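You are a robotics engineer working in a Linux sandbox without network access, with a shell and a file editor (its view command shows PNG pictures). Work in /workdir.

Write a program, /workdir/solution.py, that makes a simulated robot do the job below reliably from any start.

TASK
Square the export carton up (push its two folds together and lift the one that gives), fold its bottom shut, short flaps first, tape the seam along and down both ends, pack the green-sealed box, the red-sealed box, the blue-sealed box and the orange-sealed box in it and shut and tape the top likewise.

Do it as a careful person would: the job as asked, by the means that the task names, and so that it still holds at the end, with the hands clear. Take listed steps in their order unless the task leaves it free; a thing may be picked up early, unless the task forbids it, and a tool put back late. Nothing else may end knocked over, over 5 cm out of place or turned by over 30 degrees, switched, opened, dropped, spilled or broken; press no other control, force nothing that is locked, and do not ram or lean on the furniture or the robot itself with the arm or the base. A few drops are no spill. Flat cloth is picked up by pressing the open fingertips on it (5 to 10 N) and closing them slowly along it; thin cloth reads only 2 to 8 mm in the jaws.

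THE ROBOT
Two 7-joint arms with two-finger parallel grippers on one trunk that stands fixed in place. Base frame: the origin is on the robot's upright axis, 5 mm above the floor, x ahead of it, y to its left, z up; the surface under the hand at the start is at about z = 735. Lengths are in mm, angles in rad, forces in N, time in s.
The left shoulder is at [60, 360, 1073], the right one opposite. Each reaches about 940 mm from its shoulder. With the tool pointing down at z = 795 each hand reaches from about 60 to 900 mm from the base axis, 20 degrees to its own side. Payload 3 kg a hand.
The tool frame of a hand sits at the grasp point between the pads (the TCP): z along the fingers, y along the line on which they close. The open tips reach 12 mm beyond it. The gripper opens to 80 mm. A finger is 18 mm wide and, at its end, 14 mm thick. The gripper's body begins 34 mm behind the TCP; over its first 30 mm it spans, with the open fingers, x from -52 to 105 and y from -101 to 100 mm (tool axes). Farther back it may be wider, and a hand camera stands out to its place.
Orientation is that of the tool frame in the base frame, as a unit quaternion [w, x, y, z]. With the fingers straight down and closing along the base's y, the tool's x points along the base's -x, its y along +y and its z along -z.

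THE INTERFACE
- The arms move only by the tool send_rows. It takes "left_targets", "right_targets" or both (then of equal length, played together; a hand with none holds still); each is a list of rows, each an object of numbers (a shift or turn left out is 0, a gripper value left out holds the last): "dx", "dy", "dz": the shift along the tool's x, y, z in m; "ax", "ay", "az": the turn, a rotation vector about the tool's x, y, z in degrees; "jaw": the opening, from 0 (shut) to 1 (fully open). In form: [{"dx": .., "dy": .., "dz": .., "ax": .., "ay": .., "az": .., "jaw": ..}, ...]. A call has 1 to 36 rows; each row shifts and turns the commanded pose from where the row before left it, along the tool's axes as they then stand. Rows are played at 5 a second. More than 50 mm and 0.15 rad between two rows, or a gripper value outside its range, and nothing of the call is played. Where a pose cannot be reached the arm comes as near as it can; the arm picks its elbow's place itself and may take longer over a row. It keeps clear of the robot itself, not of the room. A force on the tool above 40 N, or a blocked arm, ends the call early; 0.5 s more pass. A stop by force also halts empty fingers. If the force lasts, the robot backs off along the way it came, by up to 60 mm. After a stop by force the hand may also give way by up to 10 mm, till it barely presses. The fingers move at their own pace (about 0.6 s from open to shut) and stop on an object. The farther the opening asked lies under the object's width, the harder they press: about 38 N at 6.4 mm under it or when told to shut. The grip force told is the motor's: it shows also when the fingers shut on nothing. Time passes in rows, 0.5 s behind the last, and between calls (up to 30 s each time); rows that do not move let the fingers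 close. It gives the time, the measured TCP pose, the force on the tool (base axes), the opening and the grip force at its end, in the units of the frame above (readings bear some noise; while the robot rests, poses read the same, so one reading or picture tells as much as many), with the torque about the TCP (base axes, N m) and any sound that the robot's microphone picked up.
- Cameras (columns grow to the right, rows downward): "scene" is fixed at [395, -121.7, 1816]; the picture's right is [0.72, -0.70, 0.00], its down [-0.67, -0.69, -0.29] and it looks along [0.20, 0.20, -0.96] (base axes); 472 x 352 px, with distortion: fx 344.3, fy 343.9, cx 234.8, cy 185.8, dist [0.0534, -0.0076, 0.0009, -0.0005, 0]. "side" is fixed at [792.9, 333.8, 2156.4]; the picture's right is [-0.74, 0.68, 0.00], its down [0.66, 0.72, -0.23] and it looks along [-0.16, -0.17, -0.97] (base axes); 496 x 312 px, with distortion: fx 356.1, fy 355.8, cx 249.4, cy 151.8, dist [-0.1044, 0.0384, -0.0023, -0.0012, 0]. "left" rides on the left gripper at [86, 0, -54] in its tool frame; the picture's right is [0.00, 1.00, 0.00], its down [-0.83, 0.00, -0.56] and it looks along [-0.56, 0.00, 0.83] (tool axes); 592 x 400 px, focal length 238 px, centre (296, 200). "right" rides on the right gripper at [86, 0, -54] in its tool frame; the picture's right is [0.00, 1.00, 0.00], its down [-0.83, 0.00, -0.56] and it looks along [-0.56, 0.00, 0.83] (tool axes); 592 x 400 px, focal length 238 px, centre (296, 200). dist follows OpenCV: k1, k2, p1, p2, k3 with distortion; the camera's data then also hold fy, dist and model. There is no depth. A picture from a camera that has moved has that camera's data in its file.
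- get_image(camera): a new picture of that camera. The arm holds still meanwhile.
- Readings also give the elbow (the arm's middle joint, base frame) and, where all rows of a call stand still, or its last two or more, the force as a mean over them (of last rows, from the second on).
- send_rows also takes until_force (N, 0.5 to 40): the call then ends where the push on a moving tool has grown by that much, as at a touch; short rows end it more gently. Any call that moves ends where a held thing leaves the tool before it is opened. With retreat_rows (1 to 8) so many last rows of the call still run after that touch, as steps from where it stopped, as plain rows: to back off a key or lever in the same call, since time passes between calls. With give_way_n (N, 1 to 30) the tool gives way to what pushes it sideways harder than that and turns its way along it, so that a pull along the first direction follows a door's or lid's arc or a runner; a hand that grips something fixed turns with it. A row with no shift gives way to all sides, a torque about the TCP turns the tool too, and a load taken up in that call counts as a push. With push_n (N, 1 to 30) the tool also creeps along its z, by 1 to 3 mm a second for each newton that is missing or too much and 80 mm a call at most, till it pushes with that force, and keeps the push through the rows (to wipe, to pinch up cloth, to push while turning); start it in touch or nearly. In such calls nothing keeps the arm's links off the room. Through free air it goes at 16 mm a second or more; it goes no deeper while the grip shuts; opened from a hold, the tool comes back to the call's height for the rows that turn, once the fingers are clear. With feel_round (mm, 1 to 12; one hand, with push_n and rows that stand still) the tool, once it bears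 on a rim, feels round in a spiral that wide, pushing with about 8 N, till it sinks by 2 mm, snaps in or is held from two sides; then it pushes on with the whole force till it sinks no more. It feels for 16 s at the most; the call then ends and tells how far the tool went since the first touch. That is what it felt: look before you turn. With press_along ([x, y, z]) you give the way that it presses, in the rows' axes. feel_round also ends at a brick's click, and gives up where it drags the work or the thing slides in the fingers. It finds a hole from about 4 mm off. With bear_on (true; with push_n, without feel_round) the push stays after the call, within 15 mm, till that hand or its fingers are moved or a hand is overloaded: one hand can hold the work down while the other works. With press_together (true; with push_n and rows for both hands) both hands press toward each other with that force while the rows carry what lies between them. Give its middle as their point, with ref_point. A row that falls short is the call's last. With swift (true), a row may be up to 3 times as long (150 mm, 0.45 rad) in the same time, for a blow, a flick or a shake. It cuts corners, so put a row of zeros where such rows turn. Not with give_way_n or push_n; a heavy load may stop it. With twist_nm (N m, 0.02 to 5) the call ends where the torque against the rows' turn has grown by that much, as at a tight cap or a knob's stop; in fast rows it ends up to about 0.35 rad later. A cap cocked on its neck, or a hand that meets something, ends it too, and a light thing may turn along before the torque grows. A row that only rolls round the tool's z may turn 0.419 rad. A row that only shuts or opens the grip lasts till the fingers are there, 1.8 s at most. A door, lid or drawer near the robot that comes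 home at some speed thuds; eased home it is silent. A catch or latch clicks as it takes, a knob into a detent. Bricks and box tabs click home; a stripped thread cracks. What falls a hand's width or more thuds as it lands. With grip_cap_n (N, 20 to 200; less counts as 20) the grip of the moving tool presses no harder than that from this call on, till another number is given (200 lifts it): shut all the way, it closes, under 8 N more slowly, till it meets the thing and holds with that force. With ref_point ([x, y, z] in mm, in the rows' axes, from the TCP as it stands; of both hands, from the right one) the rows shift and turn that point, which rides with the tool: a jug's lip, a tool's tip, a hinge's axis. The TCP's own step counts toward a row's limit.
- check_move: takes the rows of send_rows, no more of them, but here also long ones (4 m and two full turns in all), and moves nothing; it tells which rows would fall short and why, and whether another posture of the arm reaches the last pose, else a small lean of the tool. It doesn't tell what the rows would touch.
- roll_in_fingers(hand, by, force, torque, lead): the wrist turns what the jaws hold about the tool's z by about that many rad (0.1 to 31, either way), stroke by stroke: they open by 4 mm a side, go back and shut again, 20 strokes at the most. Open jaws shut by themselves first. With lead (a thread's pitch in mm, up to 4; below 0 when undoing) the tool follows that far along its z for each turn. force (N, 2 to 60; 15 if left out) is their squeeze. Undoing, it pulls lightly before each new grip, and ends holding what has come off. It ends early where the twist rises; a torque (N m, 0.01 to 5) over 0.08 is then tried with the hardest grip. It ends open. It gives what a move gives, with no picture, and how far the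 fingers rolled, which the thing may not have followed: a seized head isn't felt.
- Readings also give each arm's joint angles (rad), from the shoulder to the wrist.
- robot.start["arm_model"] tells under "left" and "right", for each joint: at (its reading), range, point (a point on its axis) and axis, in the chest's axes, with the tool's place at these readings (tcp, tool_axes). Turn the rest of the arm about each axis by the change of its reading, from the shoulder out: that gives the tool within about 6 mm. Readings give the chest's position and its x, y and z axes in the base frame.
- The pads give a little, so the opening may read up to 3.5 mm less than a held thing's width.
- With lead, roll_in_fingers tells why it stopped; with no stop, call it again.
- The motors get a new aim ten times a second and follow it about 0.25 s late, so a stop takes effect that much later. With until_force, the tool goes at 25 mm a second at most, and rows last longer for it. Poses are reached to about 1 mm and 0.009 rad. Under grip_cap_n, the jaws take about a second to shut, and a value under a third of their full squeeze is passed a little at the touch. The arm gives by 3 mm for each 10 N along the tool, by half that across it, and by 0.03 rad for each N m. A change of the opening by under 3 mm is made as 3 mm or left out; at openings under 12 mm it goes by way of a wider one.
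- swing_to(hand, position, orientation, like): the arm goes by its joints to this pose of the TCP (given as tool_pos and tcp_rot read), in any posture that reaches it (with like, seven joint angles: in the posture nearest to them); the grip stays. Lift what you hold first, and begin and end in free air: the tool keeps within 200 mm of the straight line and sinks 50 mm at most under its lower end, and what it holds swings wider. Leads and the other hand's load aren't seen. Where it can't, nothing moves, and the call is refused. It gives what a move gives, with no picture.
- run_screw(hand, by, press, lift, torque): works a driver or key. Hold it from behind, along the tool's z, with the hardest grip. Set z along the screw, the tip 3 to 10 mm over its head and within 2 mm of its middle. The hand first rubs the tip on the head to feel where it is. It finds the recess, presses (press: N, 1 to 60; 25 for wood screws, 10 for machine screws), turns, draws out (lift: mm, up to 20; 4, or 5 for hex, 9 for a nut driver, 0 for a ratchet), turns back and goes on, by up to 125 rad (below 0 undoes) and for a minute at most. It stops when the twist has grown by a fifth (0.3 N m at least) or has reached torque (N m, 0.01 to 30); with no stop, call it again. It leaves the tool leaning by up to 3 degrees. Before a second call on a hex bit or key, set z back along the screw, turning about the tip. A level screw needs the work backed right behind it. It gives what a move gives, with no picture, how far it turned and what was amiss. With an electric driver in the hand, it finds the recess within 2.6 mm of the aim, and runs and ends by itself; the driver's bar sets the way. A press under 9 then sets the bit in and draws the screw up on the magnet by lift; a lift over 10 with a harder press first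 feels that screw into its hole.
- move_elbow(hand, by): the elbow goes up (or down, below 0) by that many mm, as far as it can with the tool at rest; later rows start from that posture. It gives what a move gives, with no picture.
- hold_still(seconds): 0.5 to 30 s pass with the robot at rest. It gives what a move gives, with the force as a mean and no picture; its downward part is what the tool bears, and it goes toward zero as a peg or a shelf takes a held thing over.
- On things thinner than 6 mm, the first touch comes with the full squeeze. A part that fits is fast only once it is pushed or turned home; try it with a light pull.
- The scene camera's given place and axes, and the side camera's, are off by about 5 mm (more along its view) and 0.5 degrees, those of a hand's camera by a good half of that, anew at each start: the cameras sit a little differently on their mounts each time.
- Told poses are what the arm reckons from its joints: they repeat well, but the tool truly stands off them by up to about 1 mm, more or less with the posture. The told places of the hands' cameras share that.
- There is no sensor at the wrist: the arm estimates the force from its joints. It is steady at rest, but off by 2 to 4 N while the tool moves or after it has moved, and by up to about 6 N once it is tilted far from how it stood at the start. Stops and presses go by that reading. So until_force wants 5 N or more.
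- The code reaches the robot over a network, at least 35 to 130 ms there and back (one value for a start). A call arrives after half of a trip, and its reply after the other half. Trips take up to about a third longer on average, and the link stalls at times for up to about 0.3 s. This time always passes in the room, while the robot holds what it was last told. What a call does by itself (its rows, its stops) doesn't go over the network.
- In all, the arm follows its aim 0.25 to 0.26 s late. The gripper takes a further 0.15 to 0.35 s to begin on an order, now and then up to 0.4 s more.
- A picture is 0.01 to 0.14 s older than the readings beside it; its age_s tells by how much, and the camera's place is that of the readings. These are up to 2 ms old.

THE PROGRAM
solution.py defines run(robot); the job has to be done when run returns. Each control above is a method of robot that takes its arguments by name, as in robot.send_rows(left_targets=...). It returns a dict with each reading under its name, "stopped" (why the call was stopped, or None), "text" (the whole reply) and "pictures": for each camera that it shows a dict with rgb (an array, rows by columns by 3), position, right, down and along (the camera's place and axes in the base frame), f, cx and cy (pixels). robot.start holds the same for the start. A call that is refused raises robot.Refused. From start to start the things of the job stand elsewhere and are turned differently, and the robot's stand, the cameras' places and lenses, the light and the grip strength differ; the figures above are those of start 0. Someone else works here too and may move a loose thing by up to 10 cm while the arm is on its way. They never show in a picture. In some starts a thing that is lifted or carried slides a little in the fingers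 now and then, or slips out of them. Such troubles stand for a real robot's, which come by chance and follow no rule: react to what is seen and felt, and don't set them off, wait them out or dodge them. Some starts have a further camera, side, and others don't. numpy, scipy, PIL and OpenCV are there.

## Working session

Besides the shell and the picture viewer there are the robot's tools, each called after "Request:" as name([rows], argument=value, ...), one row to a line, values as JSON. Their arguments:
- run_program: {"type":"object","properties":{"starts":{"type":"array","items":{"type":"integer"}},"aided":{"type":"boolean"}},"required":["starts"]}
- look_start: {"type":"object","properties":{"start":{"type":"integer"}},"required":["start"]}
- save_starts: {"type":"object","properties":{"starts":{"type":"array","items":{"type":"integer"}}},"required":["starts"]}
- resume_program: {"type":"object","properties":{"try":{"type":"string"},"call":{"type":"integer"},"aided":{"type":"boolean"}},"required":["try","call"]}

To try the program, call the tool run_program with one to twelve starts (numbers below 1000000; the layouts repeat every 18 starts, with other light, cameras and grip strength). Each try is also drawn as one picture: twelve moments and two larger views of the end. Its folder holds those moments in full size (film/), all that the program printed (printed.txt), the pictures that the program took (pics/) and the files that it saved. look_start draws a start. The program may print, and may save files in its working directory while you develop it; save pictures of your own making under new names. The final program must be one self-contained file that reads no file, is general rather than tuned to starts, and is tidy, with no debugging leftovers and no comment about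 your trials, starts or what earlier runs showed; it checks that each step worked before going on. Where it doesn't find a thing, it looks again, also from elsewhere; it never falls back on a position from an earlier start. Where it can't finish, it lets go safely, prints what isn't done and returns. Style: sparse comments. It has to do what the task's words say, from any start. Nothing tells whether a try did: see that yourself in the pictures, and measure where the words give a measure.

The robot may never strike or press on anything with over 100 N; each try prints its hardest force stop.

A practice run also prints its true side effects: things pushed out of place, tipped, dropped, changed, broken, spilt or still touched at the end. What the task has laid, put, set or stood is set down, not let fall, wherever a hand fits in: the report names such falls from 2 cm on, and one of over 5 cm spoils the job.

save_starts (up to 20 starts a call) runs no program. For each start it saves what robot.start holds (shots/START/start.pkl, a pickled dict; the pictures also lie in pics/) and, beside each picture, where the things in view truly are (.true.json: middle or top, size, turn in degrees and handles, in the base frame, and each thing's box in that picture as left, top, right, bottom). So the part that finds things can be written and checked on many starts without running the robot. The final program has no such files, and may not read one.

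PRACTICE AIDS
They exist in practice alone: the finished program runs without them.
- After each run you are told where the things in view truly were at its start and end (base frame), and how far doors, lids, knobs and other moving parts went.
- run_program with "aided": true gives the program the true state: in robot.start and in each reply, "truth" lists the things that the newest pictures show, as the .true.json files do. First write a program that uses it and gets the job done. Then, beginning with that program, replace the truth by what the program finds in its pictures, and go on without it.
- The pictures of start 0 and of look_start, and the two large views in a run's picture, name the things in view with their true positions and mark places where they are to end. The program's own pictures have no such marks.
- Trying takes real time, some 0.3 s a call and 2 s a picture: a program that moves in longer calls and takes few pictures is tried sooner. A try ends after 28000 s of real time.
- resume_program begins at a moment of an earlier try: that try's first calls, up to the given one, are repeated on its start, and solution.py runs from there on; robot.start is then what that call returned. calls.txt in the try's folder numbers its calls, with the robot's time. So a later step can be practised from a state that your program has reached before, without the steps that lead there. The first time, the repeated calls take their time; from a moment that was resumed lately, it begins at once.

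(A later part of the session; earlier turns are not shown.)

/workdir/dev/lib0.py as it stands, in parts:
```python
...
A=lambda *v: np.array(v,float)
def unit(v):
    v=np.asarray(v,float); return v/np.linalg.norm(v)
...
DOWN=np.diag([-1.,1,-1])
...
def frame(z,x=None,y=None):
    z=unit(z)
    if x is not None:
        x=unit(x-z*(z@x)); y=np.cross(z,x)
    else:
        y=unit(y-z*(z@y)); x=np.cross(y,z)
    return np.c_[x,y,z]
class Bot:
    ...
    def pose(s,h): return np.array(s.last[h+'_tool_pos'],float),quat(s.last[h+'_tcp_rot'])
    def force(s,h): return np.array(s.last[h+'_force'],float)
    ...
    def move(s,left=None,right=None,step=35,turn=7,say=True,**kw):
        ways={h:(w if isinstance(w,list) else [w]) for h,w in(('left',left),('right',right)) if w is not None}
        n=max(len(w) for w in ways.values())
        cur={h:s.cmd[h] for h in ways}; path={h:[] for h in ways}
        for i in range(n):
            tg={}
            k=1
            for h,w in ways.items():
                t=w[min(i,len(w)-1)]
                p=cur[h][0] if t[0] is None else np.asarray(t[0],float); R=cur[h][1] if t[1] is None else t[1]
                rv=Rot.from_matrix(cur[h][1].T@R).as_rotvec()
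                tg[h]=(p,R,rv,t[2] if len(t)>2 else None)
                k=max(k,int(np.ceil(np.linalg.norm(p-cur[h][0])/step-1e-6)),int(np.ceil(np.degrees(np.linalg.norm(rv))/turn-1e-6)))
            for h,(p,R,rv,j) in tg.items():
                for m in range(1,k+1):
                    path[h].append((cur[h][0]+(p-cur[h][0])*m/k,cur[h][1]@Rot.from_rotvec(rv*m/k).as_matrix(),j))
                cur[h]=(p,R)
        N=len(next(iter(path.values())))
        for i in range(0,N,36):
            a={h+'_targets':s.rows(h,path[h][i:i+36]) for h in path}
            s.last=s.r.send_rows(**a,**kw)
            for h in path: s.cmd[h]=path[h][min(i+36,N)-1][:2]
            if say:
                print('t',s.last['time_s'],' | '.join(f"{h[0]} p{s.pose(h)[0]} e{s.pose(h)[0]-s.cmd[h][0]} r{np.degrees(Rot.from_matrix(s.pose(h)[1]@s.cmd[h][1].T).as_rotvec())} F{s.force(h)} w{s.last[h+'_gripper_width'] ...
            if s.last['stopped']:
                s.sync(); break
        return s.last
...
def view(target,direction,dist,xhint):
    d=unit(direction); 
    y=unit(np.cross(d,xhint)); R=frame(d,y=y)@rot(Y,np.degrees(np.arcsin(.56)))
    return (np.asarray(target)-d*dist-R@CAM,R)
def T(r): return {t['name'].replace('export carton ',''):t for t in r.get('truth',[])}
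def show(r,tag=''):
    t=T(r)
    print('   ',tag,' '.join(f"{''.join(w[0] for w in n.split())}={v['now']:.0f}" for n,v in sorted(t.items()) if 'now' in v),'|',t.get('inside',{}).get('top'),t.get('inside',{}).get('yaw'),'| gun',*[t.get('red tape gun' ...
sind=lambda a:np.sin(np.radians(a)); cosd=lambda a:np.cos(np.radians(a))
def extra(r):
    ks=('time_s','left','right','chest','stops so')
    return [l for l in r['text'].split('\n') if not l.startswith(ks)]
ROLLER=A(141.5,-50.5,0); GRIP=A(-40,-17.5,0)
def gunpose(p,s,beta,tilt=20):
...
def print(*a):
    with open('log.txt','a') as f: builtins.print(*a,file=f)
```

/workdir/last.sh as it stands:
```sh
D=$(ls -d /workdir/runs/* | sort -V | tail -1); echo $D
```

View /workdir/v/a.png

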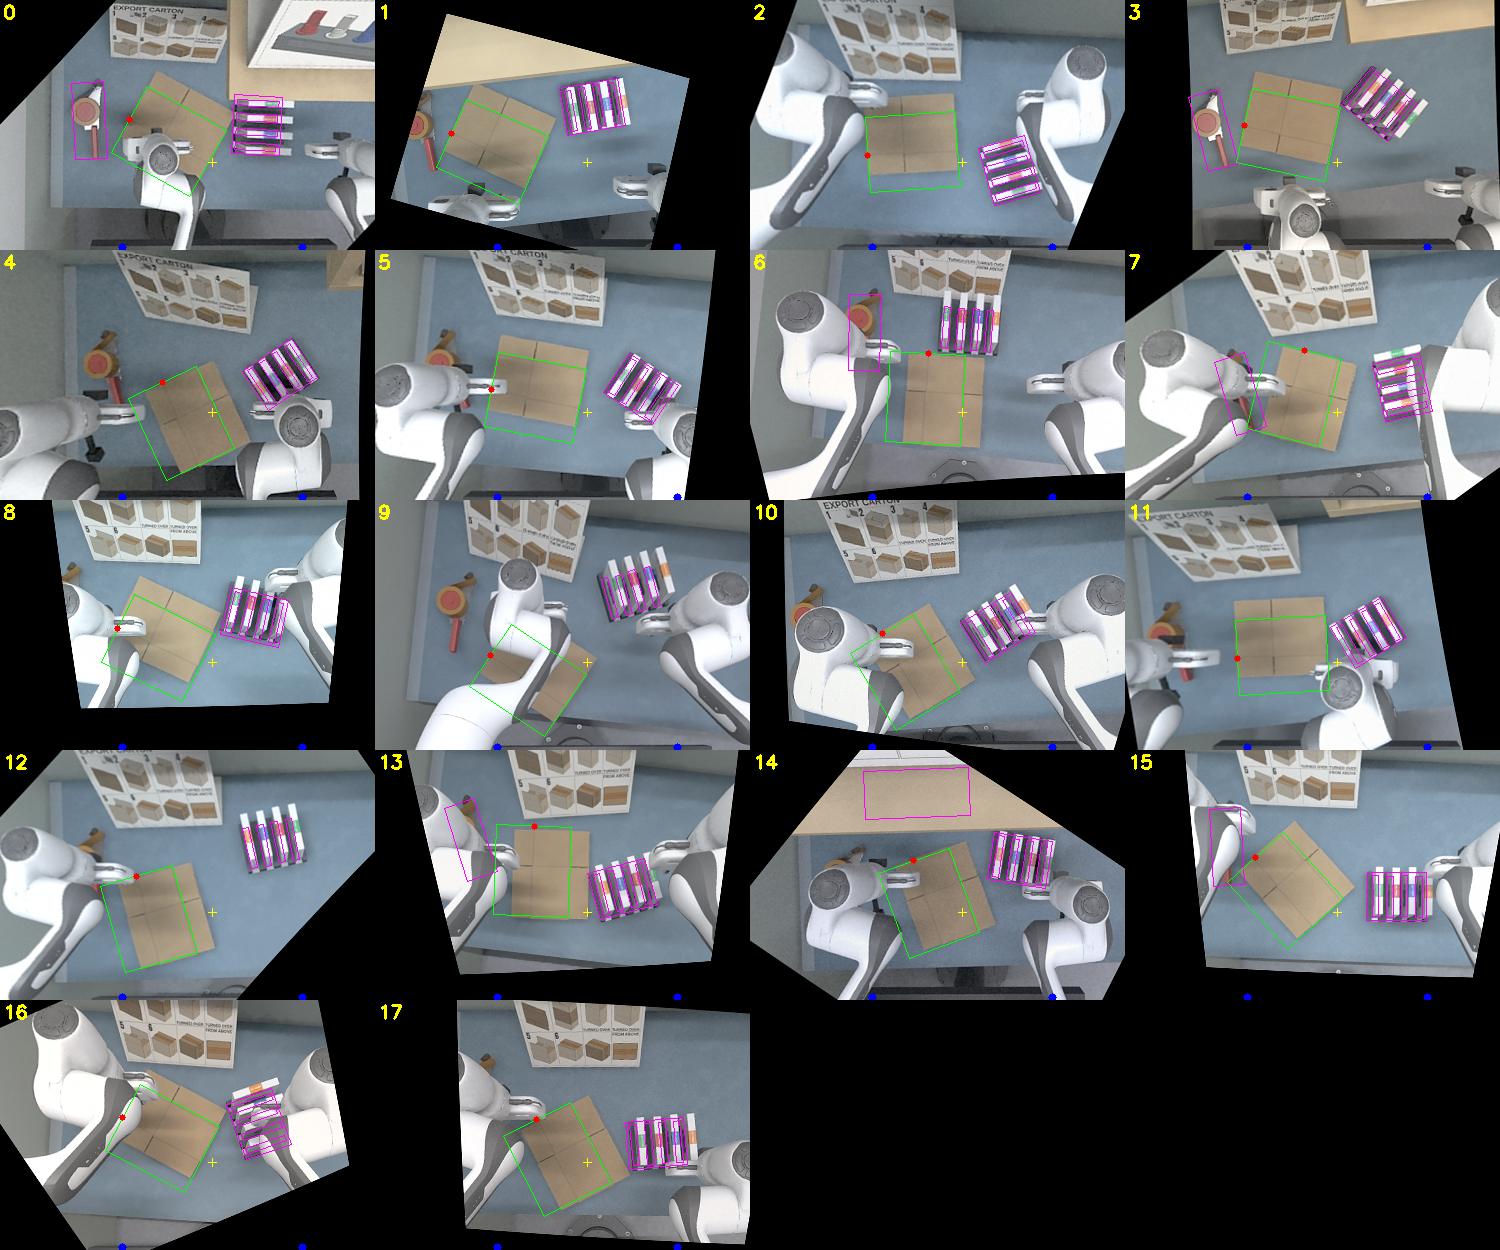

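```bash
cd /workdir && cat >> dev/lib0.py <<'E'
from scipy.optimize import least_squares
LL,WW=209.5,149.5
def cpose(r):
    t=T(r); th=None
    for n in('left wall','right wall','back wall'):
        if n in t: th=t[n]['now'] if n!='back wall' else 180-t[n]['now']
    d=A(WW*cosd(th),0,WW*sind(th)); C=A(LL,0,0)
    M={'left wall':d,'back wall':C+d,'right wall':C}
    for e,s in(('top',1),('bottom',-1)):
        M.update({f'front {e} flap':C/2+s*75.5*Y,f'back {e} flap':C/2+d+s*75.5*Y,f'left {e} flap':d/2+s*72*Y,f'right {e} flap':C+d/2+s*72*Y})
    a=np.array([M[n] for n in M if n in t]); q=np.array([t[n]['pivot'] for n in M if n in t])
    R=Rot.align_vectors(q-q.mean(0),a-a.mean(0))[0].as_matrix()
    return q.mean(0)-R@a.mean(0),R,th
E
cat dev/lib0.py > solution.py; cat >> solution.py <<'E'
def run(robot):
    b=Bot(robot); z0=739.3
    a,R,th=cpose(b.last); u,w=R[:,0],R[:,1]; c=a+u*179.5; c[2]=z0
    RL=frame(-Z,y=-u)
    b.move(left=[(c+100*Z,RL,80),(c+20*Z,RL)]); b.move(left=(c+0*Z,RL),step=4); show(b.last)
    c2=c+A(-30,0,0)
    b.move(left=(c2,RL),step=4); show(b.last)
    b.move(left=(c2-6*Z,RL),step=4); show(b.last)
    c2=c+A(-60,0,0)
    b.move(left=(c2-6*Z,RL),step=4); show(b.last)
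    b.move(left=(c2,DOWN),step=4,turn=3); show(b.last)
    b.move(left=(c2+60*Z,DOWN)); show(b.last)
    a,R,th=cpose(b.last); u=unit(R[:,0]*A(1,1,0)); w=np.cross(Z,u); a[2]=z0; print(a,u,th)
    def L(p,t):
        R=frame(-Z*cosd(t)+u*sind(t),x=u); return (p-R@A(9,0,12),R,80)
    def Rr(p,t,g):
        R=frame(-Z*cosd(t)-u*sind(t),y=-u); return (p-R@A(0,-g/2,12),R,g)
    B=a+359*u
    b.move(left=L(a-10*u+80*Z,5),right=Rr(B+10*u+200*Z,12,40))
    b.move(left=L(a-5*u+20*Z,5),right=Rr(B+5*u+20*Z,12,40))
    b.move(left=L(a-3*u+2*Z,5),right=Rr(B+3*u+8*Z,12,40),step=5)
    b.move(left=L(a+17*u+0*Z,5),right=Rr(B-17*u+10*Z,12,40),step=2); show(b.last)
    for th in(4,8,14,22,32,45,60,72):
        Bp=B+Z*(3.5+WW*sind(th)); ap=B-u*(LL+WW*cosd(th))+2*Z; d=unit(Bp-ap); k=np.interp(th,[8,22,45],[17,12,7])
        b.move(left=L(ap+d*k-2*Z,np.interp(th,[20,72],[5,44])),right=Rr(Bp-d*k,12,40),step=4,turn=3); show(b.last,th)
        if b.last['stopped']: return
    robot.get_image(camera='right'); robot.get_image(camera='scene')
    C=ap+u*LL+1.5*Z
    b.move(right=Rr(Bp-u*9-16*Z,12,40),step=3); show(b.last)
    b.move(left=L(ap-u*30+5*Z,44),step=3); show(b.last)
    b.move(left=L(ap-u*130+60*Z,44)); show(b.last)
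    for th in(80,90,100,110,120,130,140):
        Bp=C+WW*(u*cosd(th)+Z*sind(th))
        b.move(right=Rr(Bp-u*np.interp(th,[72,110],[9,0])-Z*np.interp(th,[90,120],[16,8]),12,40),step=5); show(b.last,th)
    robot.get_image(camera='right')
    for th in(130,120,110,100,90,80):
        Bp=C+WW*(u*cosd(th)+Z*sind(th))
        b.move(right=Rr(Bp+u*3-Z*4,12,40),step=8); show(b.last,th)
    b.move(right=Rr(Bp+u*20+Z*50,12,40),step=8); show(b.last,th)
    show(robot.hold_still(seconds=20))
    robot.get_image(camera='right')
E
```

```text
(no output)
```

Request:
run_program(starts=[5], aided=true)

```text
start 5: the program ran to its end; ended at 37 s after 19 calls; force stops 7, the hardest at 83 N; side effects: ship is still touched; ship right is still touched; ship back is still touched; ship left is still touched; picture: runs/013_start5/film.png
truly, at the start (base frame, mm): green-sealed box middle [642.0, -141.0, 806.0], turned 147.0 degrees; export carton inside top [571.0, 281.0, 817.0], turned -101.0 degrees; red-sealed box middle [608.0, -188.0, 806.0], turned 147.0 degrees; blue-sealed box middle [578.0, -238.0, 806.0], turned 147.0 degrees; orange-sealed box middle [545.0, -285.0, 806.0], turned 147.0 degrees; export carton left wall middle [645.0, 298.0, 747.0], turned to 2.0 degrees (shut 90.0, open 0.0); export carton left bottom flap middle [537.0, 318.0, 747.0], turned to 0.0 degrees (shut 90.0, open 0.0); ribbed foam stand middle [594.0, -214.0, 756.0], turned 147.0 degrees; export carton front bottom flap middle [528.0, 289.0, 741.0], turned to 0.0 degrees (shut 90.0, open 0.0); export carton back wall middle [612.0, 121.0, 750.0], turned to 178.0 degrees (shut 90.0, open 0.0); export carton left top flap middle [753.0, 278.0, 747.0], turned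 to 0.0 degrees (shut 90.0, open 0.0); export carton back bottom flap middle [500.0, 142.0, 750.0], turned to 0.0 degrees (shut 90.0, open 0.0); export carton front top flap middle [752.0, 248.0, 741.0], turned to 0.0 degrees (shut 90.0, open 0.0); export carton right wall middle [607.0, 92.0, 743.0], turned to 2.0 degrees (shut 90.0, open 0.0); export carton right bottom flap middle [499.0, 112.0, 743.0], turned to -0.0 degrees (shut 90.0, open 0.0); export carton back top flap middle [724.0, 101.0, 750.0], turned to 0.0 degrees (shut 90.0, open 0.0)
truly, at the end (base frame, mm): green-sealed box middle [642.0, -141.0, 806.0], turned 147.0 degrees; export carton inside top [510.0, 200.0, 822.0], turned -99.0 degrees; red-sealed box middle [608.0, -188.0, 806.0], turned 147.0 degrees; blue-sealed box middle [578.0, -238.0, 806.0], turned 147.0 degrees; orange-sealed box middle [545.0, -285.0, 806.0], turned 147.0 degrees; export carton left wall middle [590.0, 262.0, 817.0], turned to 63.2 degrees (shut 90.0, open 0.0); export carton right wall middle [557.0, 51.0, 808.0], turned to 63.2 degrees (shut 90.0, open 0.0); export carton back wall middle [568.0, 120.0, 880.0], turned to 116.8 degrees (shut 90.0, open 0.0); export carton left bottom flap middle [482.0, 279.0, 817.0], turned to 0.0 degrees (shut 90.0, open 0.0); export carton left top flap middle [699.0, 244.0, 817.0], turned to 0.0 degrees (shut 90.0, open 0.0); export carton right top flap middle [666.0, 34.0, 808.0], turned to -0.0 degrees (shut 90.0, open 0.0); export carton right bottom flap middle [449.0, 68.0, 808.0], turned to -0.0 degrees (shut 90.0, open 0.0); export carton back top flap middle [681.0, 103.0, 880.0], turned to 0.0 degrees (shut 90.0, open 0.0); export carton back bottom flap middle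 [456.0, 138.0, 880.0], turned to 0.0 degrees (shut 90.0, open 0.0); export carton front bottom flap middle [467.0, 210.0, 745.0], turned to 0.1 degrees (shut 90.0, open 0.0); export carton front top flap middle [692.0, 174.0, 745.0], turned to 0.0 degrees (shut 90.0, open 0.0)
truly, parts that move: export carton left wall turns from 90 (shut) to 0 (open) degrees: 2 at the start, 2 to 63.2 on the way, 63.2 at the end; export carton left bottom flap turns from 90 (shut) to 0 (open) degrees: 0 at the start, 0 to 0 on the way, 0 at the end; export carton front bottom flap turns from 90 (shut) to 0 (open) degrees: 0 at the start, 0 to 0.1 on the way, 0.1 at the end; export carton back wall turns from 90 (shut) to 0 (open) degrees: 178 at the start, 116.8 to 178 on the way, 116.8 at the end; export carton left top flap turns from 90 (shut) to 0 (open) degrees: 0 at the start, 0 to 0 on the way, 0 at the end; export carton back bottom flap turns from 90 (shut) to 0 (open) degrees: 0 at the start, 0 to 0 on the way, 0 at the end; export carton front top flap turns from 90 (shut) to 0 (open) degrees: 0 at the start, 0 to 0 on the way, 0 at the end; export carton right wall turns from 90 (shut) to 0 (open) degrees: 2 at the start, 2 to 63.2 on the way, 63.2 at the end
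```

```bash
cd /workdir && cat $(bash last.sh)/log.txt
```

```text
t 3.0 l p[626.8 195.3 764. ] e[0.8 0.3 4.7] r[ 0.1 -0.  -0.1] F[-1.1  1.2  0. ] w79.9 stopped in row 11 (left hand): the force on the tool passed its limit at 83 N (the reading
t 4.9 l p[628.1 195.1 763.7] e[ 2.1  0.1 24.4] r[-0.4 -0.2 -0.2] F[-1.4  1.2  4.3] w79.9 stopped in row 7 (left hand): the force on the tool passed its limit at 49 N (the readings
     bbf=0 btf=0 bw=178 fbf=0 ftf=0 lbf=0 ltf=0 lw=2 rbf=-0 rtf=-0 rw=2 | [571.0, 281.0, 817.0] -101.0 | gun None None None 
t 7.5 l p[614.4 195.1 764. ] e[18.4  0.1 24.7] r[-0.6 -1.6  0.2] F[0.3 0.6 3.3] w79.9 stopped in row 11 (left hand): the force on the tool passed its limit at 43 N (the reading
     bbf=0 btf=0 bw=178 fbf=0 ftf=0 lbf=0 ltf=0 lw=2 rbf=-0 rtf=-0 rw=2 | [556.0, 281.0, 817.0] -101.0 | gun None None None 
t 9.5 l p[614.  195.3 764. ] e[18.   0.3 30.7] r[-0.6 -1.9  0.2] F[0.  0.7 4.8] w79.9 stopped in row 8 (left hand): the force on the tool passed its limit at 44 N (the readings
     bbf=0 btf=0 bw=178 fbf=0 ftf=0 lbf=0 ltf=0 lw=2 rbf=-0 rtf=-0 rw=2 | [554.0, 281.0, 817.0] -101.0 | gun None None None 
t 12.2 l p[597.7 193.2 764. ] e[31.7 -1.8 30.7] r[-0.8 -2.5  0.4] F[-0.6  1.   4.7] w79.9 stopped in row 11 (left hand): the force on the tool passed its limit at 46 N (the reading
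     bbf=0 btf=0 bw=178 fbf=0 ftf=0 lbf=0 ltf=0 lw=2 rbf=-0 rtf=-0 rw=2 | [535.0, 278.0, 817.0] -101.0 | gun None None None 
t 14.6 l p[587.  193.3 763.8] e[21.  -1.7 24.5] r[-0.5 -1.9 -3.7] F[1.  1.3 6.6] w79.9 stopped in row 10 (left hand): the force on the tool passed its limit at 42 N (the reading
     bbf=0 btf=0 bw=178 fbf=0 ftf=0 lbf=0 ltf=0 lw=2 rbf=-0 rtf=-0 rw=2 | [521.0, 276.0, 817.0] -99.0 | gun None None None 
t 15.6 l p[565.1 195.1 798. ] e[-0.9  0.1 -1.3] r[ 0.2 -0.3  0.2] F[-0.1 -0.8 -0.5] w79.9 
     bbf=0 btf=0 bw=178 fbf=0 ftf=0 lbf=0 ltf=0 lw=2 rbf=-0 rtf=-0 rw=2 | [521.0, 276.0, 817.0] -99.0 | gun None None None 
[606.5 368.2 739.3] [-0.2 -1.  -0. ] 2.0
t 18.6 l p[608.8 388.4 830.4] e[-0.8  0.5 -0.1] r[0.2 0.  0.3] F[-0.1 -0.7  0. ] w79.9 | r p[551.2  21.1 954.8] e[-0.2  0.5 -0.4] r[-0.   0.1  0. ] F[-1.5 -0.3  2. ] w40.0 
t 20.4 l p[608.  382.8 771.3] e[-0.8 -0.2  0.8] r[ 0.3 -0.1  0.2] F[0.2 1.2 0.4] w79.9 | r p[552.5  26.2 775.8] e[0.3 0.7 0.6] r[0.1 0.1 0.1] F[-2.2  1.4  0.5] w40.0 
t 21.8 l p[607.8 381.3 752.6] e[-0.7  0.3  0.1] r[ 0.3 -0.1  0.2] F[-0.5  0.9 -0.5] w79.9 | r p[552.9  27.6 763.8] e[0.4 0.1 0.6] r[0.1 0.1 0.1] F[-1.1  0.6  1.3] w40.0 
t 25.1 l p[607.  378.  752.9] e[ 1.6 16.7  2.4] r[ 1.4 -0.2  0.5] F[ 4.3 35.   0.9] w79.9 | r p[556.4  32.4 763.1] e[  0.8 -14.9  -2.1] r[-1.7  0.6 -0.2] F[ -6.  -32.3   4.4] w44.0 
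     bbf=0 btf=0 bw=178 fbf=0 ftf=0 lbf=0 ltf=0 lw=2 rbf=-0 rtf=-0 rw=2 | [522.0, 275.0, 818.0] -99.0 | gun None None None 
t 25.9 l p[606.5 377.5 752.7] e[ 1.2 16.6  1.7] r[ 1.4 -0.3  0.7] F[ 4.6 34.5 -1.9] w79.9 | r p[557.2  32.1 765.1] e[  1.6 -15.1  -3.5] r[-1.7  0.6 -0.2] F[ -5.7 -32.4   1.6] w44.0 
    4 bbf=0 btf=0 bw=177 fbf=0 ftf=0 lbf=0 ltf=0 lw=3 rbf=-0 rtf=-0 rw=3 | [521.0, 274.0, 818.0] -98.0 | gun None None None 
t 27.2 l p[606.2 376.7 752.9] e[ 1.  16.8  1.4] r[ 1.4 -0.3  0.7] F[ 5.1 34.7 -2.6] w79.9 | r p[556.8  32.3 775.3] e[  1.2 -14.9  -3.1] r[-1.7  0.6 -0.1] F[ -3.4 -32.7   3.1] w44.0 
    8 bbf=0 btf=0 bw=174 fbf=0 ftf=0 lbf=0 ltf=0 lw=6 rbf=-0 rtf=-0 rw=6 | [521.0, 274.0, 818.0] -98.0 | gun None None None 
t 28.6 l p[605.7 374.2 752.7] e[ 0.7 15.1  0.7] r[ 1.2 -0.3  0.6] F[ 4.9 32.6 -2.9] w79.9 | r p[556.7  32.  791.6] e[  1.5 -13.1  -1.7] r[-1.6  0.5 -0.1] F[ -5.5 -29.8   4.4] w43.7 
    14 bbf=0 btf=0 bw=167 fbf=0 ftf=0 lbf=0 ltf=0 lw=13 rbf=-0 rtf=-0 rw=13 | [521.0, 271.0, 818.0] -98.0 | gun None None None 
t 30.1 l p[605.  368.8 752.7] e[ 0.5 12.9  0.5] r[ 0.8 -0.1  0.6] F[ 3.8 27.7 -2.4] w79.9 | r p[556.3  32.3 813.6] e[ 1.5 -9.9  0.9] r[-1.4  0.4 -0.1] F[ -5.2 -23.5   6.1] w42.9 
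    22 bbf=0 btf=0 bw=158 fbf=0 ftf=0 lbf=0 ltf=0 lw=22 rbf=-0 rtf=-0 rw=22 | [520.0, 265.0, 818.0] -98.0 | gun None None None 
t 31.9 l p[604.3 358.7 753.1] e[ 1.1 10.9  2. ] r[ 0.7 -0.2  0.4] F[ 4.  24.5 -1.4] w79.9 | r p[555.7  32.9 837.4] e[ 1.3 -7.   1.8] r[-0.9  0.1 -0.1] F[ -3.2 -17.    6.7] w42.2 
    32 bbf=0 btf=0 bw=147 fbf=0 ftf=0 lbf=0 ltf=0 lw=33 rbf=-0 rtf=-0 rw=33 | [518.0, 253.0, 819.0] -99.0 | gun None None None 
t 33.9 l p[602.3 340.8 753.8] e[1.7 9.5 4.9] r[ 1.1 -0.2  0.2] F[ 2.9 17.2  6.2] w79.9 | r p[554.9  34.2 863.8] e[ 0.9 -2.8  1.6] r[-0.4  0.2 -0.2] F[-1.9 -9.1  5.5] w41.1 
    45 bbf=0 btf=0 bw=134 fbf=0 ftf=0 lbf=0 ltf=0 lw=46 rbf=-0 rtf=-0 rw=46 | [515.0, 234.0, 820.0] -99.0 | gun None None None 
t 36.3 l p[598.4 312.1 754.3] e[2.4 9.9 7.4] r[ 1.1 -0.3  0. ] F[ 4.4 17.4 12.6] w79.9 | r p[554.6  35.  888.2] e[ 0.7 -1.7  3. ] r[-0.3  0.1 -0.1] F[ 0.5 -5.1  4.2] w40.7 
    60 bbf=0 btf=0 bw=118 fbf=0 ftf=0 lbf=0 ltf=0 lw=62 rbf=-0 rtf=-0 rw=62 | [511.0, 203.0, 821.0] -99.0 | gun None None None 
t 37.3 l p[597.4 309.7 754.2] e[ 5.7 34.9  9.1] r[ 8.9 -1.4 -0. ] F[2.2 3.7 1.3] w79.9 | r p[555.1  34.2 889.6] e[ 1.2 -2.3 -7.8] r[-0.5  0.2 -0.2] F[ 0.1 -2.4  1. ] w40.3 stopped in row 3 (left hand): the force on the tool passed its limit at 40 N (the readings
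    72 bbf=0 btf=0 bw=117 fbf=0 ftf=0 lbf=0 ltf=0 lw=63 rbf=-0 rtf=-0 rw=63 | [510.0, 200.0, 822.0] -99.0 | gun None None None 
```

```bash
cd /workdir && python3 - <<'E'
s=open('solution.py').read()
s=s.replace("c[2]=z0\n","c[2]=z0+20\n").replace("return (p-R@A(9,0,12),R,80)","return (p+Z*16*sind(t)-R@A(9,0,12),R,80)").replace("c2-6*Z","c2-4*Z")
open('solution.py','w').write(s)
E
```

```text
(no output)
```

Request:
run_program(starts=[5], aided=true)

```text
start 5: the program ran to its end; ended at 83 s after 41 calls; force stops 1, the hardest at 53 N; side effects: none; picture: runs/014_start5/film.png
truly, at the start (base frame, mm): green-sealed box middle [642.0, -141.0, 806.0], turned 147.0 degrees; export carton inside top [571.0, 281.0, 817.0], turned -101.0 degrees; red-sealed box middle [608.0, -188.0, 806.0], turned 147.0 degrees; blue-sealed box middle [578.0, -238.0, 806.0], turned 147.0 degrees; orange-sealed box middle [545.0, -285.0, 806.0], turned 147.0 degrees; export carton left wall middle [645.0, 298.0, 747.0], turned to 2.0 degrees (shut 90.0, open 0.0); export carton left bottom flap middle [537.0, 318.0, 747.0], turned to 0.0 degrees (shut 90.0, open 0.0); ribbed foam stand middle [594.0, -214.0, 756.0], turned 147.0 degrees; export carton front bottom flap middle [528.0, 289.0, 741.0], turned to 0.0 degrees (shut 90.0, open 0.0); export carton back wall middle [612.0, 121.0, 750.0], turned to 178.0 degrees (shut 90.0, open 0.0); export carton left top flap middle [753.0, 278.0, 747.0], turned to 0.0 degrees (shut 90.0, open 0.0); export carton back bottom flap middle [500.0, 142.0, 750.0], turned to 0.0 degrees (shut 90.0, open 0.0); export carton front top flap middle [752.0, 248.0, 741.0], turned to 0.0 degrees (shut 90.0, open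 0.0); export carton right wall middle [607.0, 92.0, 743.0], turned to 2.0 degrees (shut 90.0, open 0.0); export carton right bottom flap middle [499.0, 112.0, 743.0], turned to -0.0 degrees (shut 90.0, open 0.0); export carton back top flap middle [724.0, 101.0, 750.0], turned to 0.0 degrees (shut 90.0, open 0.0)
truly, at the end (base frame, mm): green-sealed box middle [642.0, -141.0, 806.0], turned 147.0 degrees; export carton inside top [520.0, 230.0, 817.0], turned -101.0 degrees; red-sealed box middle [608.0, -188.0, 806.0], turned 147.0 degrees; blue-sealed box middle [578.0, -238.0, 806.0], turned 147.0 degrees; orange-sealed box middle [545.0, -285.0, 806.0], turned 147.0 degrees; export carton back wall middle [565.0, 94.0, 826.0], turned to 147.2 degrees (shut 90.0, open 0.0); red tape gun middle [657.0, 533.0, 768.0], turned 20.0 degrees; export carton left wall middle [597.0, 260.0, 785.0], turned to 32.8 degrees (shut 90.0, open 0.0); export carton right wall middle [557.0, 51.0, 782.0], turned to 32.8 degrees (shut 90.0, open 0.0); export carton back bottom flap middle [453.0, 115.0, 826.0], turned to 0.1 degrees (shut 90.0, open 0.0); export carton back top flap middle [677.0, 72.0, 826.0], turned to 0.1 degrees (shut 90.0, open 0.0); export carton left bottom flap middle [489.0, 280.0, 785.0], turned to 0.0 degrees (shut 90.0, open 0.0); export carton left top flap middle [705.0, 239.0, 785.0], turned to 0.0 degrees (shut 90.0, open 0.0); export carton right bottom flap middle [449.0, 72.0, 782.0], turned to -0.0 degrees (shut 90.0, open 0.0); export carton front bottom flap middle [477.0, 239.0, 741.0], turned to 0.0 degrees (shut 90.0, open 0.0); export carton front top flap middle [700.0, 196.0, 741.0], turned to 0.0 degrees (shut 90.0, open 0.0)
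truly, parts that move: export carton left wall turns from 90 (shut) to 0 (open) degrees: 2 at the start, 2 to 78.8 on the way, 32.8 at the end; export carton left bottom flap turns from 90 (shut) to 0 (open) degrees: 0 at the start, 0 to 0 on the way, 0 at the end; export carton front bottom flap turns from 90 (shut) to 0 (open) degrees: 0 at the start, 0 to 0 on the way, 0 at the end; export carton back wall turns from 90 (shut) to 0 (open) degrees: 178 at the start, 101.2 to 178 on the way, 147.2 at the end; export carton left top flap turns from 90 (shut) to 0 (open) degrees: 0 at the start, 0 to 0 on the way, 0 at the end; export carton back bottom flap turns from 90 (shut) to 0 (open) degrees: 0 at the start, 0 to 0.1 on the way, 0.1 at the end; export carton front top flap turns from 90 (shut) to 0 (open) degrees: 0 at the start, 0 to 0 on the way, 0 at the end; export carton right wall turns from 90 (shut) to 0 (open) degrees: 2 at the start, 2 to 78.8 on the way, 32.8 at the end
```

```bash
cd /workdir && cat $(bash last.sh)/log.txt | sed -E 's/[a-z]+f=-?0 //g; s/\| gun None.*//; s/ r\[[^]]*\]//g'
```

```text
t 2.8 l p[625.9 195.  779.4] e[-0.1  0.   0.1] F[-0.3  0.6 -1.5] w79.9 
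t 4.4 l p[626.  194.7 763.7] e[-0.  -0.3  4.4] F[-4.9  2.5 11.8] w79.9 
     bw=178 lw=2 rw=2 | [571.0, 281.0, 817.0] -101.0 
t 6.6 l p[599.1 194.7 763.8] e[ 3.1 -0.3  4.5] F[4.2 0.1 8.7] w79.9 
     bw=178 lw=2 rw=2 | [554.0, 281.0, 817.0] -101.0 
t 7.4 l p[599.1 194.7 763.7] e[ 3.1 -0.3  8.4] F[ 0.7  1.6 16.5] w79.9 
     bw=178 lw=2 rw=2 | [554.0, 281.0, 817.0] -101.0 
t 9.6 l p[571.7 194.2 763.6] e[ 5.7 -0.8  8.3] F[ 8.  -0.3 15.3] w79.9 
     bw=178 lw=2 rw=2 | [529.0, 281.0, 817.0] -101.0 
t 11.1 l p[567.6 194.9 763.6] e[ 1.6 -0.1  4.3] F[ 0.3  1.4 11.5] w79.9 
     bw=178 lw=2 rw=2 | [528.0, 280.0, 817.0] -101.0 
t 12.1 l p[565.8 194.8 818.9] e[-0.2 -0.2 -0.4] F[ 0.4  1.1 -1.3] w79.9 
     bw=178 lw=2 rw=2 | [528.0, 280.0, 817.0] -101.0 
[615.7 369.8 739.3] [-0.2 -1.  -0. ] 2.0
t 15.1 l p[619.1 389.4 831.9] e[-0.3 -0.1  0. ] F[ 1.3 -0.2 -0.8] w79.9 | r p[549.8  24.2 955.2] e[-0.4  0.2  0. ] F[0.4 0.8 0.5] w40.0 
t 16.9 l p[618.4 384.4 771.8] e[-0.1 -0.2 -0.1] F[0.7 0.6 1.5] w79.9 | r p[551.2  29.6 775.4] e[0.1 0.7 0.2] F[0.1 1.3 0.3] w40.0 
t 18.3 l p[618.4 382.1 754.5] e[ 0.3 -0.5  0.6] F[-0.1  1.8  0.7] w79.9 | r p[551.1  31.9 764.1] e[-0.4  1.   0.9] F[ 0.3  1.2 -0.2] w40.0 
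t 21.6 l p[617.2 379.8 754.6] e[ 2.8 16.9  2.7] F[ 5.5 33.4  1.6] w79.9 | r p[555.1  35.9 762.4] e[ -0.1 -14.7  -2.8] F[ -7.8 -31.1   2.5] w44.0 
     bw=178 lw=2 rw=2 | [527.0, 279.0, 818.0] -100.0 
t 22.4 l p[616.  378.9 754.2] e[ 1.7 16.3  1.8] F[ 6.6 35.1 -0.5] w79.9 | r p[555.3  35.5 765. ] e[  0.1 -15.   -3.6] F[ -7.2 -32.6   0. ] w44.4 
    4 bw=177 lw=3 rw=3 | [527.0, 278.0, 818.0] -100.0 
t 23.6 l p[616.5 378.8 754.8] e[ 2.4 17.3  1.9] F[ 6.4 35.8 -1.1] w79.9 | r p[555.8  36.  775.4] e[  0.6 -14.5  -3. ] F[ -8.8 -33.7   1.9] w44.4 
    8 bw=173 lw=7 rw=7 | [527.0, 278.0, 819.0] -100.0 
t 25.0 l p[615.5 376.3 754.8] e[ 1.5 15.5  1.4] F[ 6.3 32.1 -1.7] w79.9 | r p[555.2  35.8 791.5] e[  0.4 -12.6  -1.8] F[ -7.3 -29.    4.6] w44.0 
    14 bw=167 lw=13 rw=13 | [526.0, 275.0, 818.0] -100.0 
t 26.6 l p[614.7 370.3 755.1] e[ 1.3 12.7  1.1] F[ 6.1 28.5 -2.2] w79.9 | r p[555.   35.5 813.3] e[  0.7 -10.    0.6] F[ -5.6 -23.7   5.4] w42.9 
    22 bw=158 lw=22 rw=22 | [525.0, 269.0, 819.0] -100.0 
t 28.4 l p[613.5 359.5 755.9] e[ 1.6 10.   1. ] F[ 4.9 22.6 -1.8] w79.9 | r p[554.9  35.9 838.3] e[ 1.1 -7.3  2.7] F[ -5.2 -18.9   8.6] w42.2 
    32 bw=146 lw=34 rw=34 | [523.0, 256.0, 820.0] -100.0 
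t 30.4 l p[610.  340.4 756.6] e[1.2 7.3 1.2] F[ 4.3 15.1 -2.6] w79.9 | r p[554.9  36.4 865.1] e[ 1.6 -4.   2.9] F[-2.3 -9.7  6.9] w41.4 
    45 bw=132 lw=48 rw=48 | [519.0, 234.0, 821.0] -100.0 
t 32.6 l p[604.3 310.3 756.6] e[1.  6.2 0.5] F[ 5.2 12.3 -1.6] w79.9 | r p[554.1  38.2 889.6] e[ 0.8 -1.9  4.4] F[-2.5 -7.9 10. ] w41.1 
    60 bw=115 lw=65 rw=65 | [513.0, 202.0, 823.0] -100.0 
t 34.6 l p[599.2 282.9 756.5] e[1.1 6.  0.3] F[ 4.7 12.5 -2.2] w79.9 | r p[554.2  39.3 902. ] e[ 1.  -0.5  4.6] F[-2.7 -4.5  9. ] w40.3 
    72 bw=102 lw=78 rw=78 | [508.0, 173.0, 824.0] -100.0 
t 36.4 r p[554.8  41.3 902.4] e[ 1.1 -1.4 17.5] F[-9.1 -9.6 32.5] w40.3 
     bw=101 lw=79 rw=79 | [508.0, 172.0, 824.0] -100.0 
t 38.1 l p[600.1 289.2 758.4] e[ -4.7 -23.1  -1.4] F[3.  4.  0.3] w79.9 stopped in row 6 (right hand): the force on the tool passed its limit at 53 N (the reading
     bw=108 lw=72 rw=72 | [511.0, 184.0, 818.0] -100.0 
t 39.5 l p[623.4 409.1 814. ] e[-0.  -1.5 -0.8] F[ 2.3 -0.2 -1.7] w79.9 
     bw=147 lw=33 rw=33 | [520.0, 230.0, 817.0] -101.0 | gun [657.0, 533.0, 768.0] 20.0 0 
t 41.1 r p[557.5  61.3 890.5] e[0.3 0.6 0.6] F[-1.5  0.2  1. ] w40.0 
    80 bw=147 lw=33 rw=33 | [520.0, 230.0, 817.0] -101.0 | gun [657.0, 533.0, 768.0] 20.0 0 
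t 42.7 r p[561.6  84.3 892.5] e[0.  0.4 0.3] F[-1.5  0.1  0. ] w40.0 
    90 bw=147 lw=33 rw=33 | [520.0, 230.0, 817.0] -101.0 | gun [657.0, 533.0, 768.0] 20.0 0 
t 44.3 r p[566.  107.5 893.4] e[0.1 0.4 0.8] F[-2.5 -0.4  1.3] w40.0 
    100 bw=147 lw=33 rw=33 | [520.0, 230.0, 817.0] -101.0 | gun [657.0, 533.0, 768.0] 20.0 0 
t 45.9 r p[570.1 130.3 889.5] e[-0.1  0.8  1. ] F[-0.6  0.1  0.8] w40.0 
    110 bw=147 lw=33 rw=33 | [520.0, 230.0, 817.0] -101.0 | gun [657.0, 533.0, 768.0] 20.0 0 
t 47.7 r p[575.2 153.6 881.4] e[0.6 0.9 1.2] F[-3.2 -2.3  0.6] w40.0 
    120 bw=147 lw=33 rw=33 | [520.0, 230.0, 817.0] -101.0 | gun [657.0, 533.0, 768.0] 20.0 0 
t 49.5 r p[578.6 174.9 866.6] e[0.  1.2 1.4] F[-0.9 -0.7  1.2] w40.0 
    130 bw=147 lw=33 rw=33 | [520.0, 230.0, 817.0] -101.0 | gun [657.0, 533.0, 768.0] 20.0 0 
t 51.3 r p[582.7 192.9 848.7] e[0.7 1.1 1.9] F[ 0.  -0.2  0.8] w40.0 
    140 bw=147 lw=33 rw=33 | [520.0, 230.0, 817.0] -101.0 | gun [657.0, 533.0, 768.0] 20.0 0 
t 52.8 r p[578.7 171.7 870.7] e[0.7 1.  1.5] F[-0.6  1.3  0. ] w40.0 
    130 bw=147 lw=33 | [520.0, 230.0, 817.0] -101.0 | gun [657.0, 533.0, 768.0] 20.0 0 
t 54.2 r p[574.  151.2 886.6] e[-0.   1.5  2.4] F[-2.4  0.8 -0.3] w40.0 
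    120 bw=147 lw=33 | [520.0, 230.0, 817.0] -101.0 | gun [657.0, 533.0, 768.0] 20.0 0 
t 55.6 r p[569.8 127.6 897. ] e[0.2 1.1 1.8] F[-1.8  1.1  0.2] w40.0 
    110 bw=147 lw=33 | [520.0, 230.0, 817.0] -101.0 | gun [657.0, 533.0, 768.0] 20.0 0 
t 57.0 r p[565.1 102.6 903.4] e[0.2 0.8 1.5] F[-1.   0.1  0.2] w40.0 
    100 bw=147 lw=33 | [520.0, 230.0, 817.0] -101.0 | gun [657.0, 533.0, 768.0] 20.0 0 
t 58.4 r p[560.4  77.8 905.2] e[0.3 1.5 1. ] F[-0.5  0.3  0.9] w40.0 
    90 bw=147 lw=33 | [520.0, 230.0, 817.0] -101.0 | gun [657.0, 533.0, 768.0] 20.0 0 
t 59.8 r p[555.5  52.1 903.3] e[0.2 1.3 1.4] F[-0.1  2.5 -0.2] w40.0 
    80 bw=147 lw=33 | [520.0, 230.0, 817.0] -101.0 | gun [657.0, 533.0, 768.0] 20.0 0 
t 62.0 r p[551.8  35.  956. ] e[-0.3  0.9  0.1] F[ 0.1  0.  -0.7] w40.0 
    80 bw=147 lw=33 | [520.0, 230.0, 817.0] -101.0 | gun [657.0, 533.0, 768.0] 20.0 0 
     bw=147 lw=33 | [520.0, 230.0, 817.0] -101.0 | gun [657.0, 533.0, 768.0] 20.0 0 
```

```bash
cd /workdir && python3 - <<'E'
s=open('dev/lib0.py').read()
i=s.index("def show(");j=s.index("sind=lambda")
s=s[:i]+'''def show(r,tag=''):
    t=T(r)
    try:
        a,R,th=cpose(r); c=a+R@A(LL/2+WW/2*cosd(th),0,WW/2*sind(th)); ps=f"th={th:.0f} c{c.round()} u{(R[:,0]*100).round()} w{(R[:,1]*100).round()}"
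    except Exception as e: ps='?'
    print('   ',tag,ps,' '.join(f"{''.join(w[0] for w in n.split()[:2])}={v['now']:.0f}" for n,v in sorted(t.items()) if 'flap' in n and abs(v['now'])>1.5),[l for l in r['text'].split('\\n') if 'sound' in l or 'heard' in l] or '')
'''+s[j:]
s=s.replace(" r{np.degrees(Rot.from_matrix(s.pose(h)[1]@s.cmd[h][1].T).as_rotvec())}","").replace("p{s.pose(h)[0]} e{s.pose(h)[0]-s.cmd[h][0]}","e{(s.pose(h)[0]-s.cmd[h][0]).round().astype(int)}").replace("F{s.force(h)}","F{s.force(h).round().astype(int)}").replace("[:90]","[:75]")
open('dev/lib0.py','w').write(s)
E
cat > dev/sq.py <<'E'
def square(robot,b,z0,home):
    a,R,th=cpose(b.last); u=unit(R[:,0]*A(1,1,0)); w=np.cross(Z,u); a[2]=z0
    dirn=lambda g:u*cosd(g)+Z*sind(g)
    def L(p,t):
        R=frame(-Z*cosd(t)+u*sind(t),x=u); return (p+Z*16*sind(t)-R@A(9,0,12),R,80)
    def Rr(p,t,g):
        R=frame(-Z*cosd(t)-u*sind(t),y=-u); return (p-R@A(0,-g/2,12),R,g)
    def vee(Bp,th,ga,t,g):
        e1,e2,n1,n2=-dirn(th+ga),-dirn(ga),dirn(th+ga-90),dirn(ga+90)
        s=np.linalg.lstsq(np.c_[e1,-e2],g*dirn(-t)-3.5*(n1-n2),rcond=None)[0]
        return Rr(Bp+s[0]*e1+3.5*n1,t,g)
    B=a+359*u
    b.move(left=L(a-10*u+80*Z,5),right=Rr(B+10*u+200*Z,12,40),say=0)
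    b.move(left=L(a-5*u+25*Z,5),right=Rr(B+5*u+25*Z,12,40),say=0)
    b.move(left=L(a-3*u+1*Z,5),right=Rr(B+3*u+8*Z,12,40),step=5,say=0)
    b.move(left=L(a+17*u-1*Z,5),right=Rr(B-17*u+10*Z,12,40),step=2); show(b.last)
    l,r=[],[]
    for th in(4,8,14,22,32,45,60,70):
        Bp=B+Z*(3.5+WW*sind(th)); ap=B-u*(LL+WW*cosd(th))+2*Z; d=unit(Bp-ap); k=np.interp(th,[8,22,45,60],[17,12,6,4])
        l.append(L(ap+u*k-2*Z,np.interp(th,[20,70],[5,43]))); r.append(Rr(Bp-d*k,12,40))
    b.move(left=l,right=r,step=5,turn=3); show(b.last,th)
    b.move(right=[vee(Bp-d*4,70,0,t,g) for t,g in((20,40),(30,36),(40,30))],turn=3); show(b.last,'vee')
    robot.get_image(camera='right')
    for th,ga,g in((62,8,30),(54,17,30),(46,26,26),(38,34,26)):
        v=LL*dirn(ga)+WW*dirn(ga+th); Bp=B+Z*(8+v[2]); ap=B-u*(v@u); d=unit(v)
        b.move(left=L(ap+u*3,43),right=vee(Bp-d*3,th,ga,40-ga/9,g),step=10); show(b.last,(th,ga))
    robot.get_image(camera='right')
    b.move(right=[(None,None,0)]*6,grip_cap_n=20); show(b.last,'pinch')
    b.move(right=Rr(B-u*120+Z*400,0,0),left=L(ap-u*150+Z*100,20),step=15); show(b.last,'hang')
    u=-Y
    b.move(right=Rr(home+Z*360,0,0),left=view(home+Z*130+40*Y,A(.5,-.7,-.5),380,-Z),step=25); show(b.last,'over')
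    b.move(right=Rr(home+Z*320,0,0),until_force=5,step=3); show(b.last,'down')
    robot.get_image(camera='left')
    b.move(right=[(None,None,30)]*3); show(b.last,'open')
    for th in(45,60,80,100,120,135):
        v=LL*dirn(0)+WW*dirn(th); ga=90-np.degrees(np.arctan2(v[2],v@u)); Bp=home+Z*(2+np.linalg.norm(v))
        b.move(right=vee(Bp-Z*3,th,ga,90-ga-th/2,30),step=6); show(b.last,th)
    robot.get_image(camera='left')
    for th in(125,110,95):
        Bp=home-u*WW+3.5*Z+LL*dirn(180-th)
        b.move(right=vee(Bp,th,180-th,-22,30),step=10); show(b.last,th)
    b.move(right=(b.cmd['right'][0]+Z*60,None)); show(b.last,'free')
    robot.get_image(camera='left')
E
cat dev/lib0.py dev/sq.py > solution.py; cat >> solution.py <<'E'
def run(robot):
    b=Bot(robot); z0=739.3
    square(robot,b,z0,A(540,130,z0))
E
```

```text
(no output)
```

Request:
run_program(starts=[5], aided=true)

```text
start 5: the program ran to its end; ended at 56 s after 30 calls; force stops 1, the hardest at 40 N; side effects: none; picture: runs/015_start5/film.png
truly, at the start (base frame, mm): green-sealed box middle [642.0, -141.0, 806.0], turned 147.0 degrees; export carton inside top [571.0, 281.0, 817.0], turned -101.0 degrees; red-sealed box middle [608.0, -188.0, 806.0], turned 147.0 degrees; blue-sealed box middle [578.0, -238.0, 806.0], turned 147.0 degrees; orange-sealed box middle [545.0, -285.0, 806.0], turned 147.0 degrees; export carton left wall middle [645.0, 298.0, 747.0], turned to 2.0 degrees (shut 90.0, open 0.0); export carton left bottom flap middle [537.0, 318.0, 747.0], turned to 0.0 degrees (shut 90.0, open 0.0); ribbed foam stand middle [594.0, -214.0, 756.0], turned 147.0 degrees; export carton front bottom flap middle [528.0, 289.0, 741.0], turned to 0.0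 degrees (shut 90.0, open 0.0); export carton back wall middle [612.0, 121.0, 750.0], turned to 178.0 degrees (shut 90.0, open 0.0); export carton left top flap middle [753.0, 278.0, 747.0], turned to 0.0 degrees (shut 90.0, open 0.0); export carton back bottom flap middle [500.0, 142.0, 750.0], turned to 0.0 degrees (shut 90.0, open 0.0); export carton front top flap middle [752.0, 248.0, 741.0], turned to 0.0 degrees (shut 90.0, open 0.0); export carton right wall middle [607.0, 92.0, 743.0], turned to 2.0 degrees (shut 90.0, open 0.0); export carton right bottom flap middle [499.0, 112.0, 743.0], turned to -0.0 degrees (shut 90.0, open 0.0); export carton back top flap middle [724.0, 101.0, 750.0], turned to 0.0 degrees (shut 90.0, open 0.0)
truly, at the end (base frame, mm): export carton middle [617.0, 150.0, 741.0], turned -100.0 degrees; green-sealed box middle [642.0, -142.0, 806.0], turned 147.0 degrees; export carton inside top [548.0, 162.0, 817.0], turned -100.0 degrees; red-sealed box middle [608.0, -188.0, 806.0], turned 147.0 degrees; blue-sealed box middle [578.0, -238.0, 806.0], turned 147.0 degrees; orange-sealed box middle [545.0, -285.0, 806.0], turned 147.0 degrees; export carton left bottom flap middle [515.0, 207.0, 779.0], turned to -0.0 degrees (shut 90.0, open 0.0); export carton left wall middle [624.0, 189.0, 779.0], turned to 27.3 degrees (shut 90.0, open 0.0); export carton back bottom flap middle [482.0, 38.0, 813.0], turned to 0.1 degrees (shut 90.0, open 0.0); export carton front bottom flap middle [505.0, 169.0, 741.0], turned to 0.0 degrees (shut 90.0, open 0.0); export carton back wall middle [595.0, 19.0, 813.0], turned to 152.7 degrees (shut 90.0, open 0.0); export carton left top flap middle [732.0, 170.0, 779.0], turned to -0.0 degrees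 (shut 90.0, open 0.0); export carton right bottom flap middle [480.0, -2.0, 775.0], turned to -0.2 degrees (shut 90.0, open 0.0); export carton back top flap middle [707.0, -1.0, 813.0], turned to 0.1 degrees (shut 90.0, open 0.0); red tape gun middle [657.0, 533.0, 768.0], turned 20.0 degrees; carton leaflet middle [959.0, 140.0, 872.0], turned -96.0 degrees
truly, parts that move: export carton left wall turns from 90 (shut) to 0 (open) degrees: 2 at the start, 2 to 74.3 on the way, 27.3 at the end; export carton left bottom flap turns from 90 (shut) to 0 (open) degrees: 0 at the start, 0 to 0 on the way, -0 at the end; export carton front bottom flap turns from 90 (shut) to 0 (open) degrees: 0 at the start, 0 to 0 on the way, 0 at the end; export carton back wall turns from 90 (shut) to 0 (open) degrees: 178 at the start, 105.7 to 178 on the way, 152.7 at the end; export carton left top flap turns from 90 (shut) to 0 (open) degrees: 0 at the start, 0 to 0 on the way, -0 at the end; export carton back bottom flap turns from 90 (shut) to 0 (open) degrees: 0 at the start, 0 to 0.1 on the way, 0.1 at the end; export carton front top flap turns from 90 (shut) to 0 (open) degrees: 0 at the start, 0 to 1.2 on the way, 1 at the end; export carton right wall turns from 90 (shut) to 0 (open) degrees: 2 at the start, 2 to 74.3 on the way, 27.3 at the end
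```

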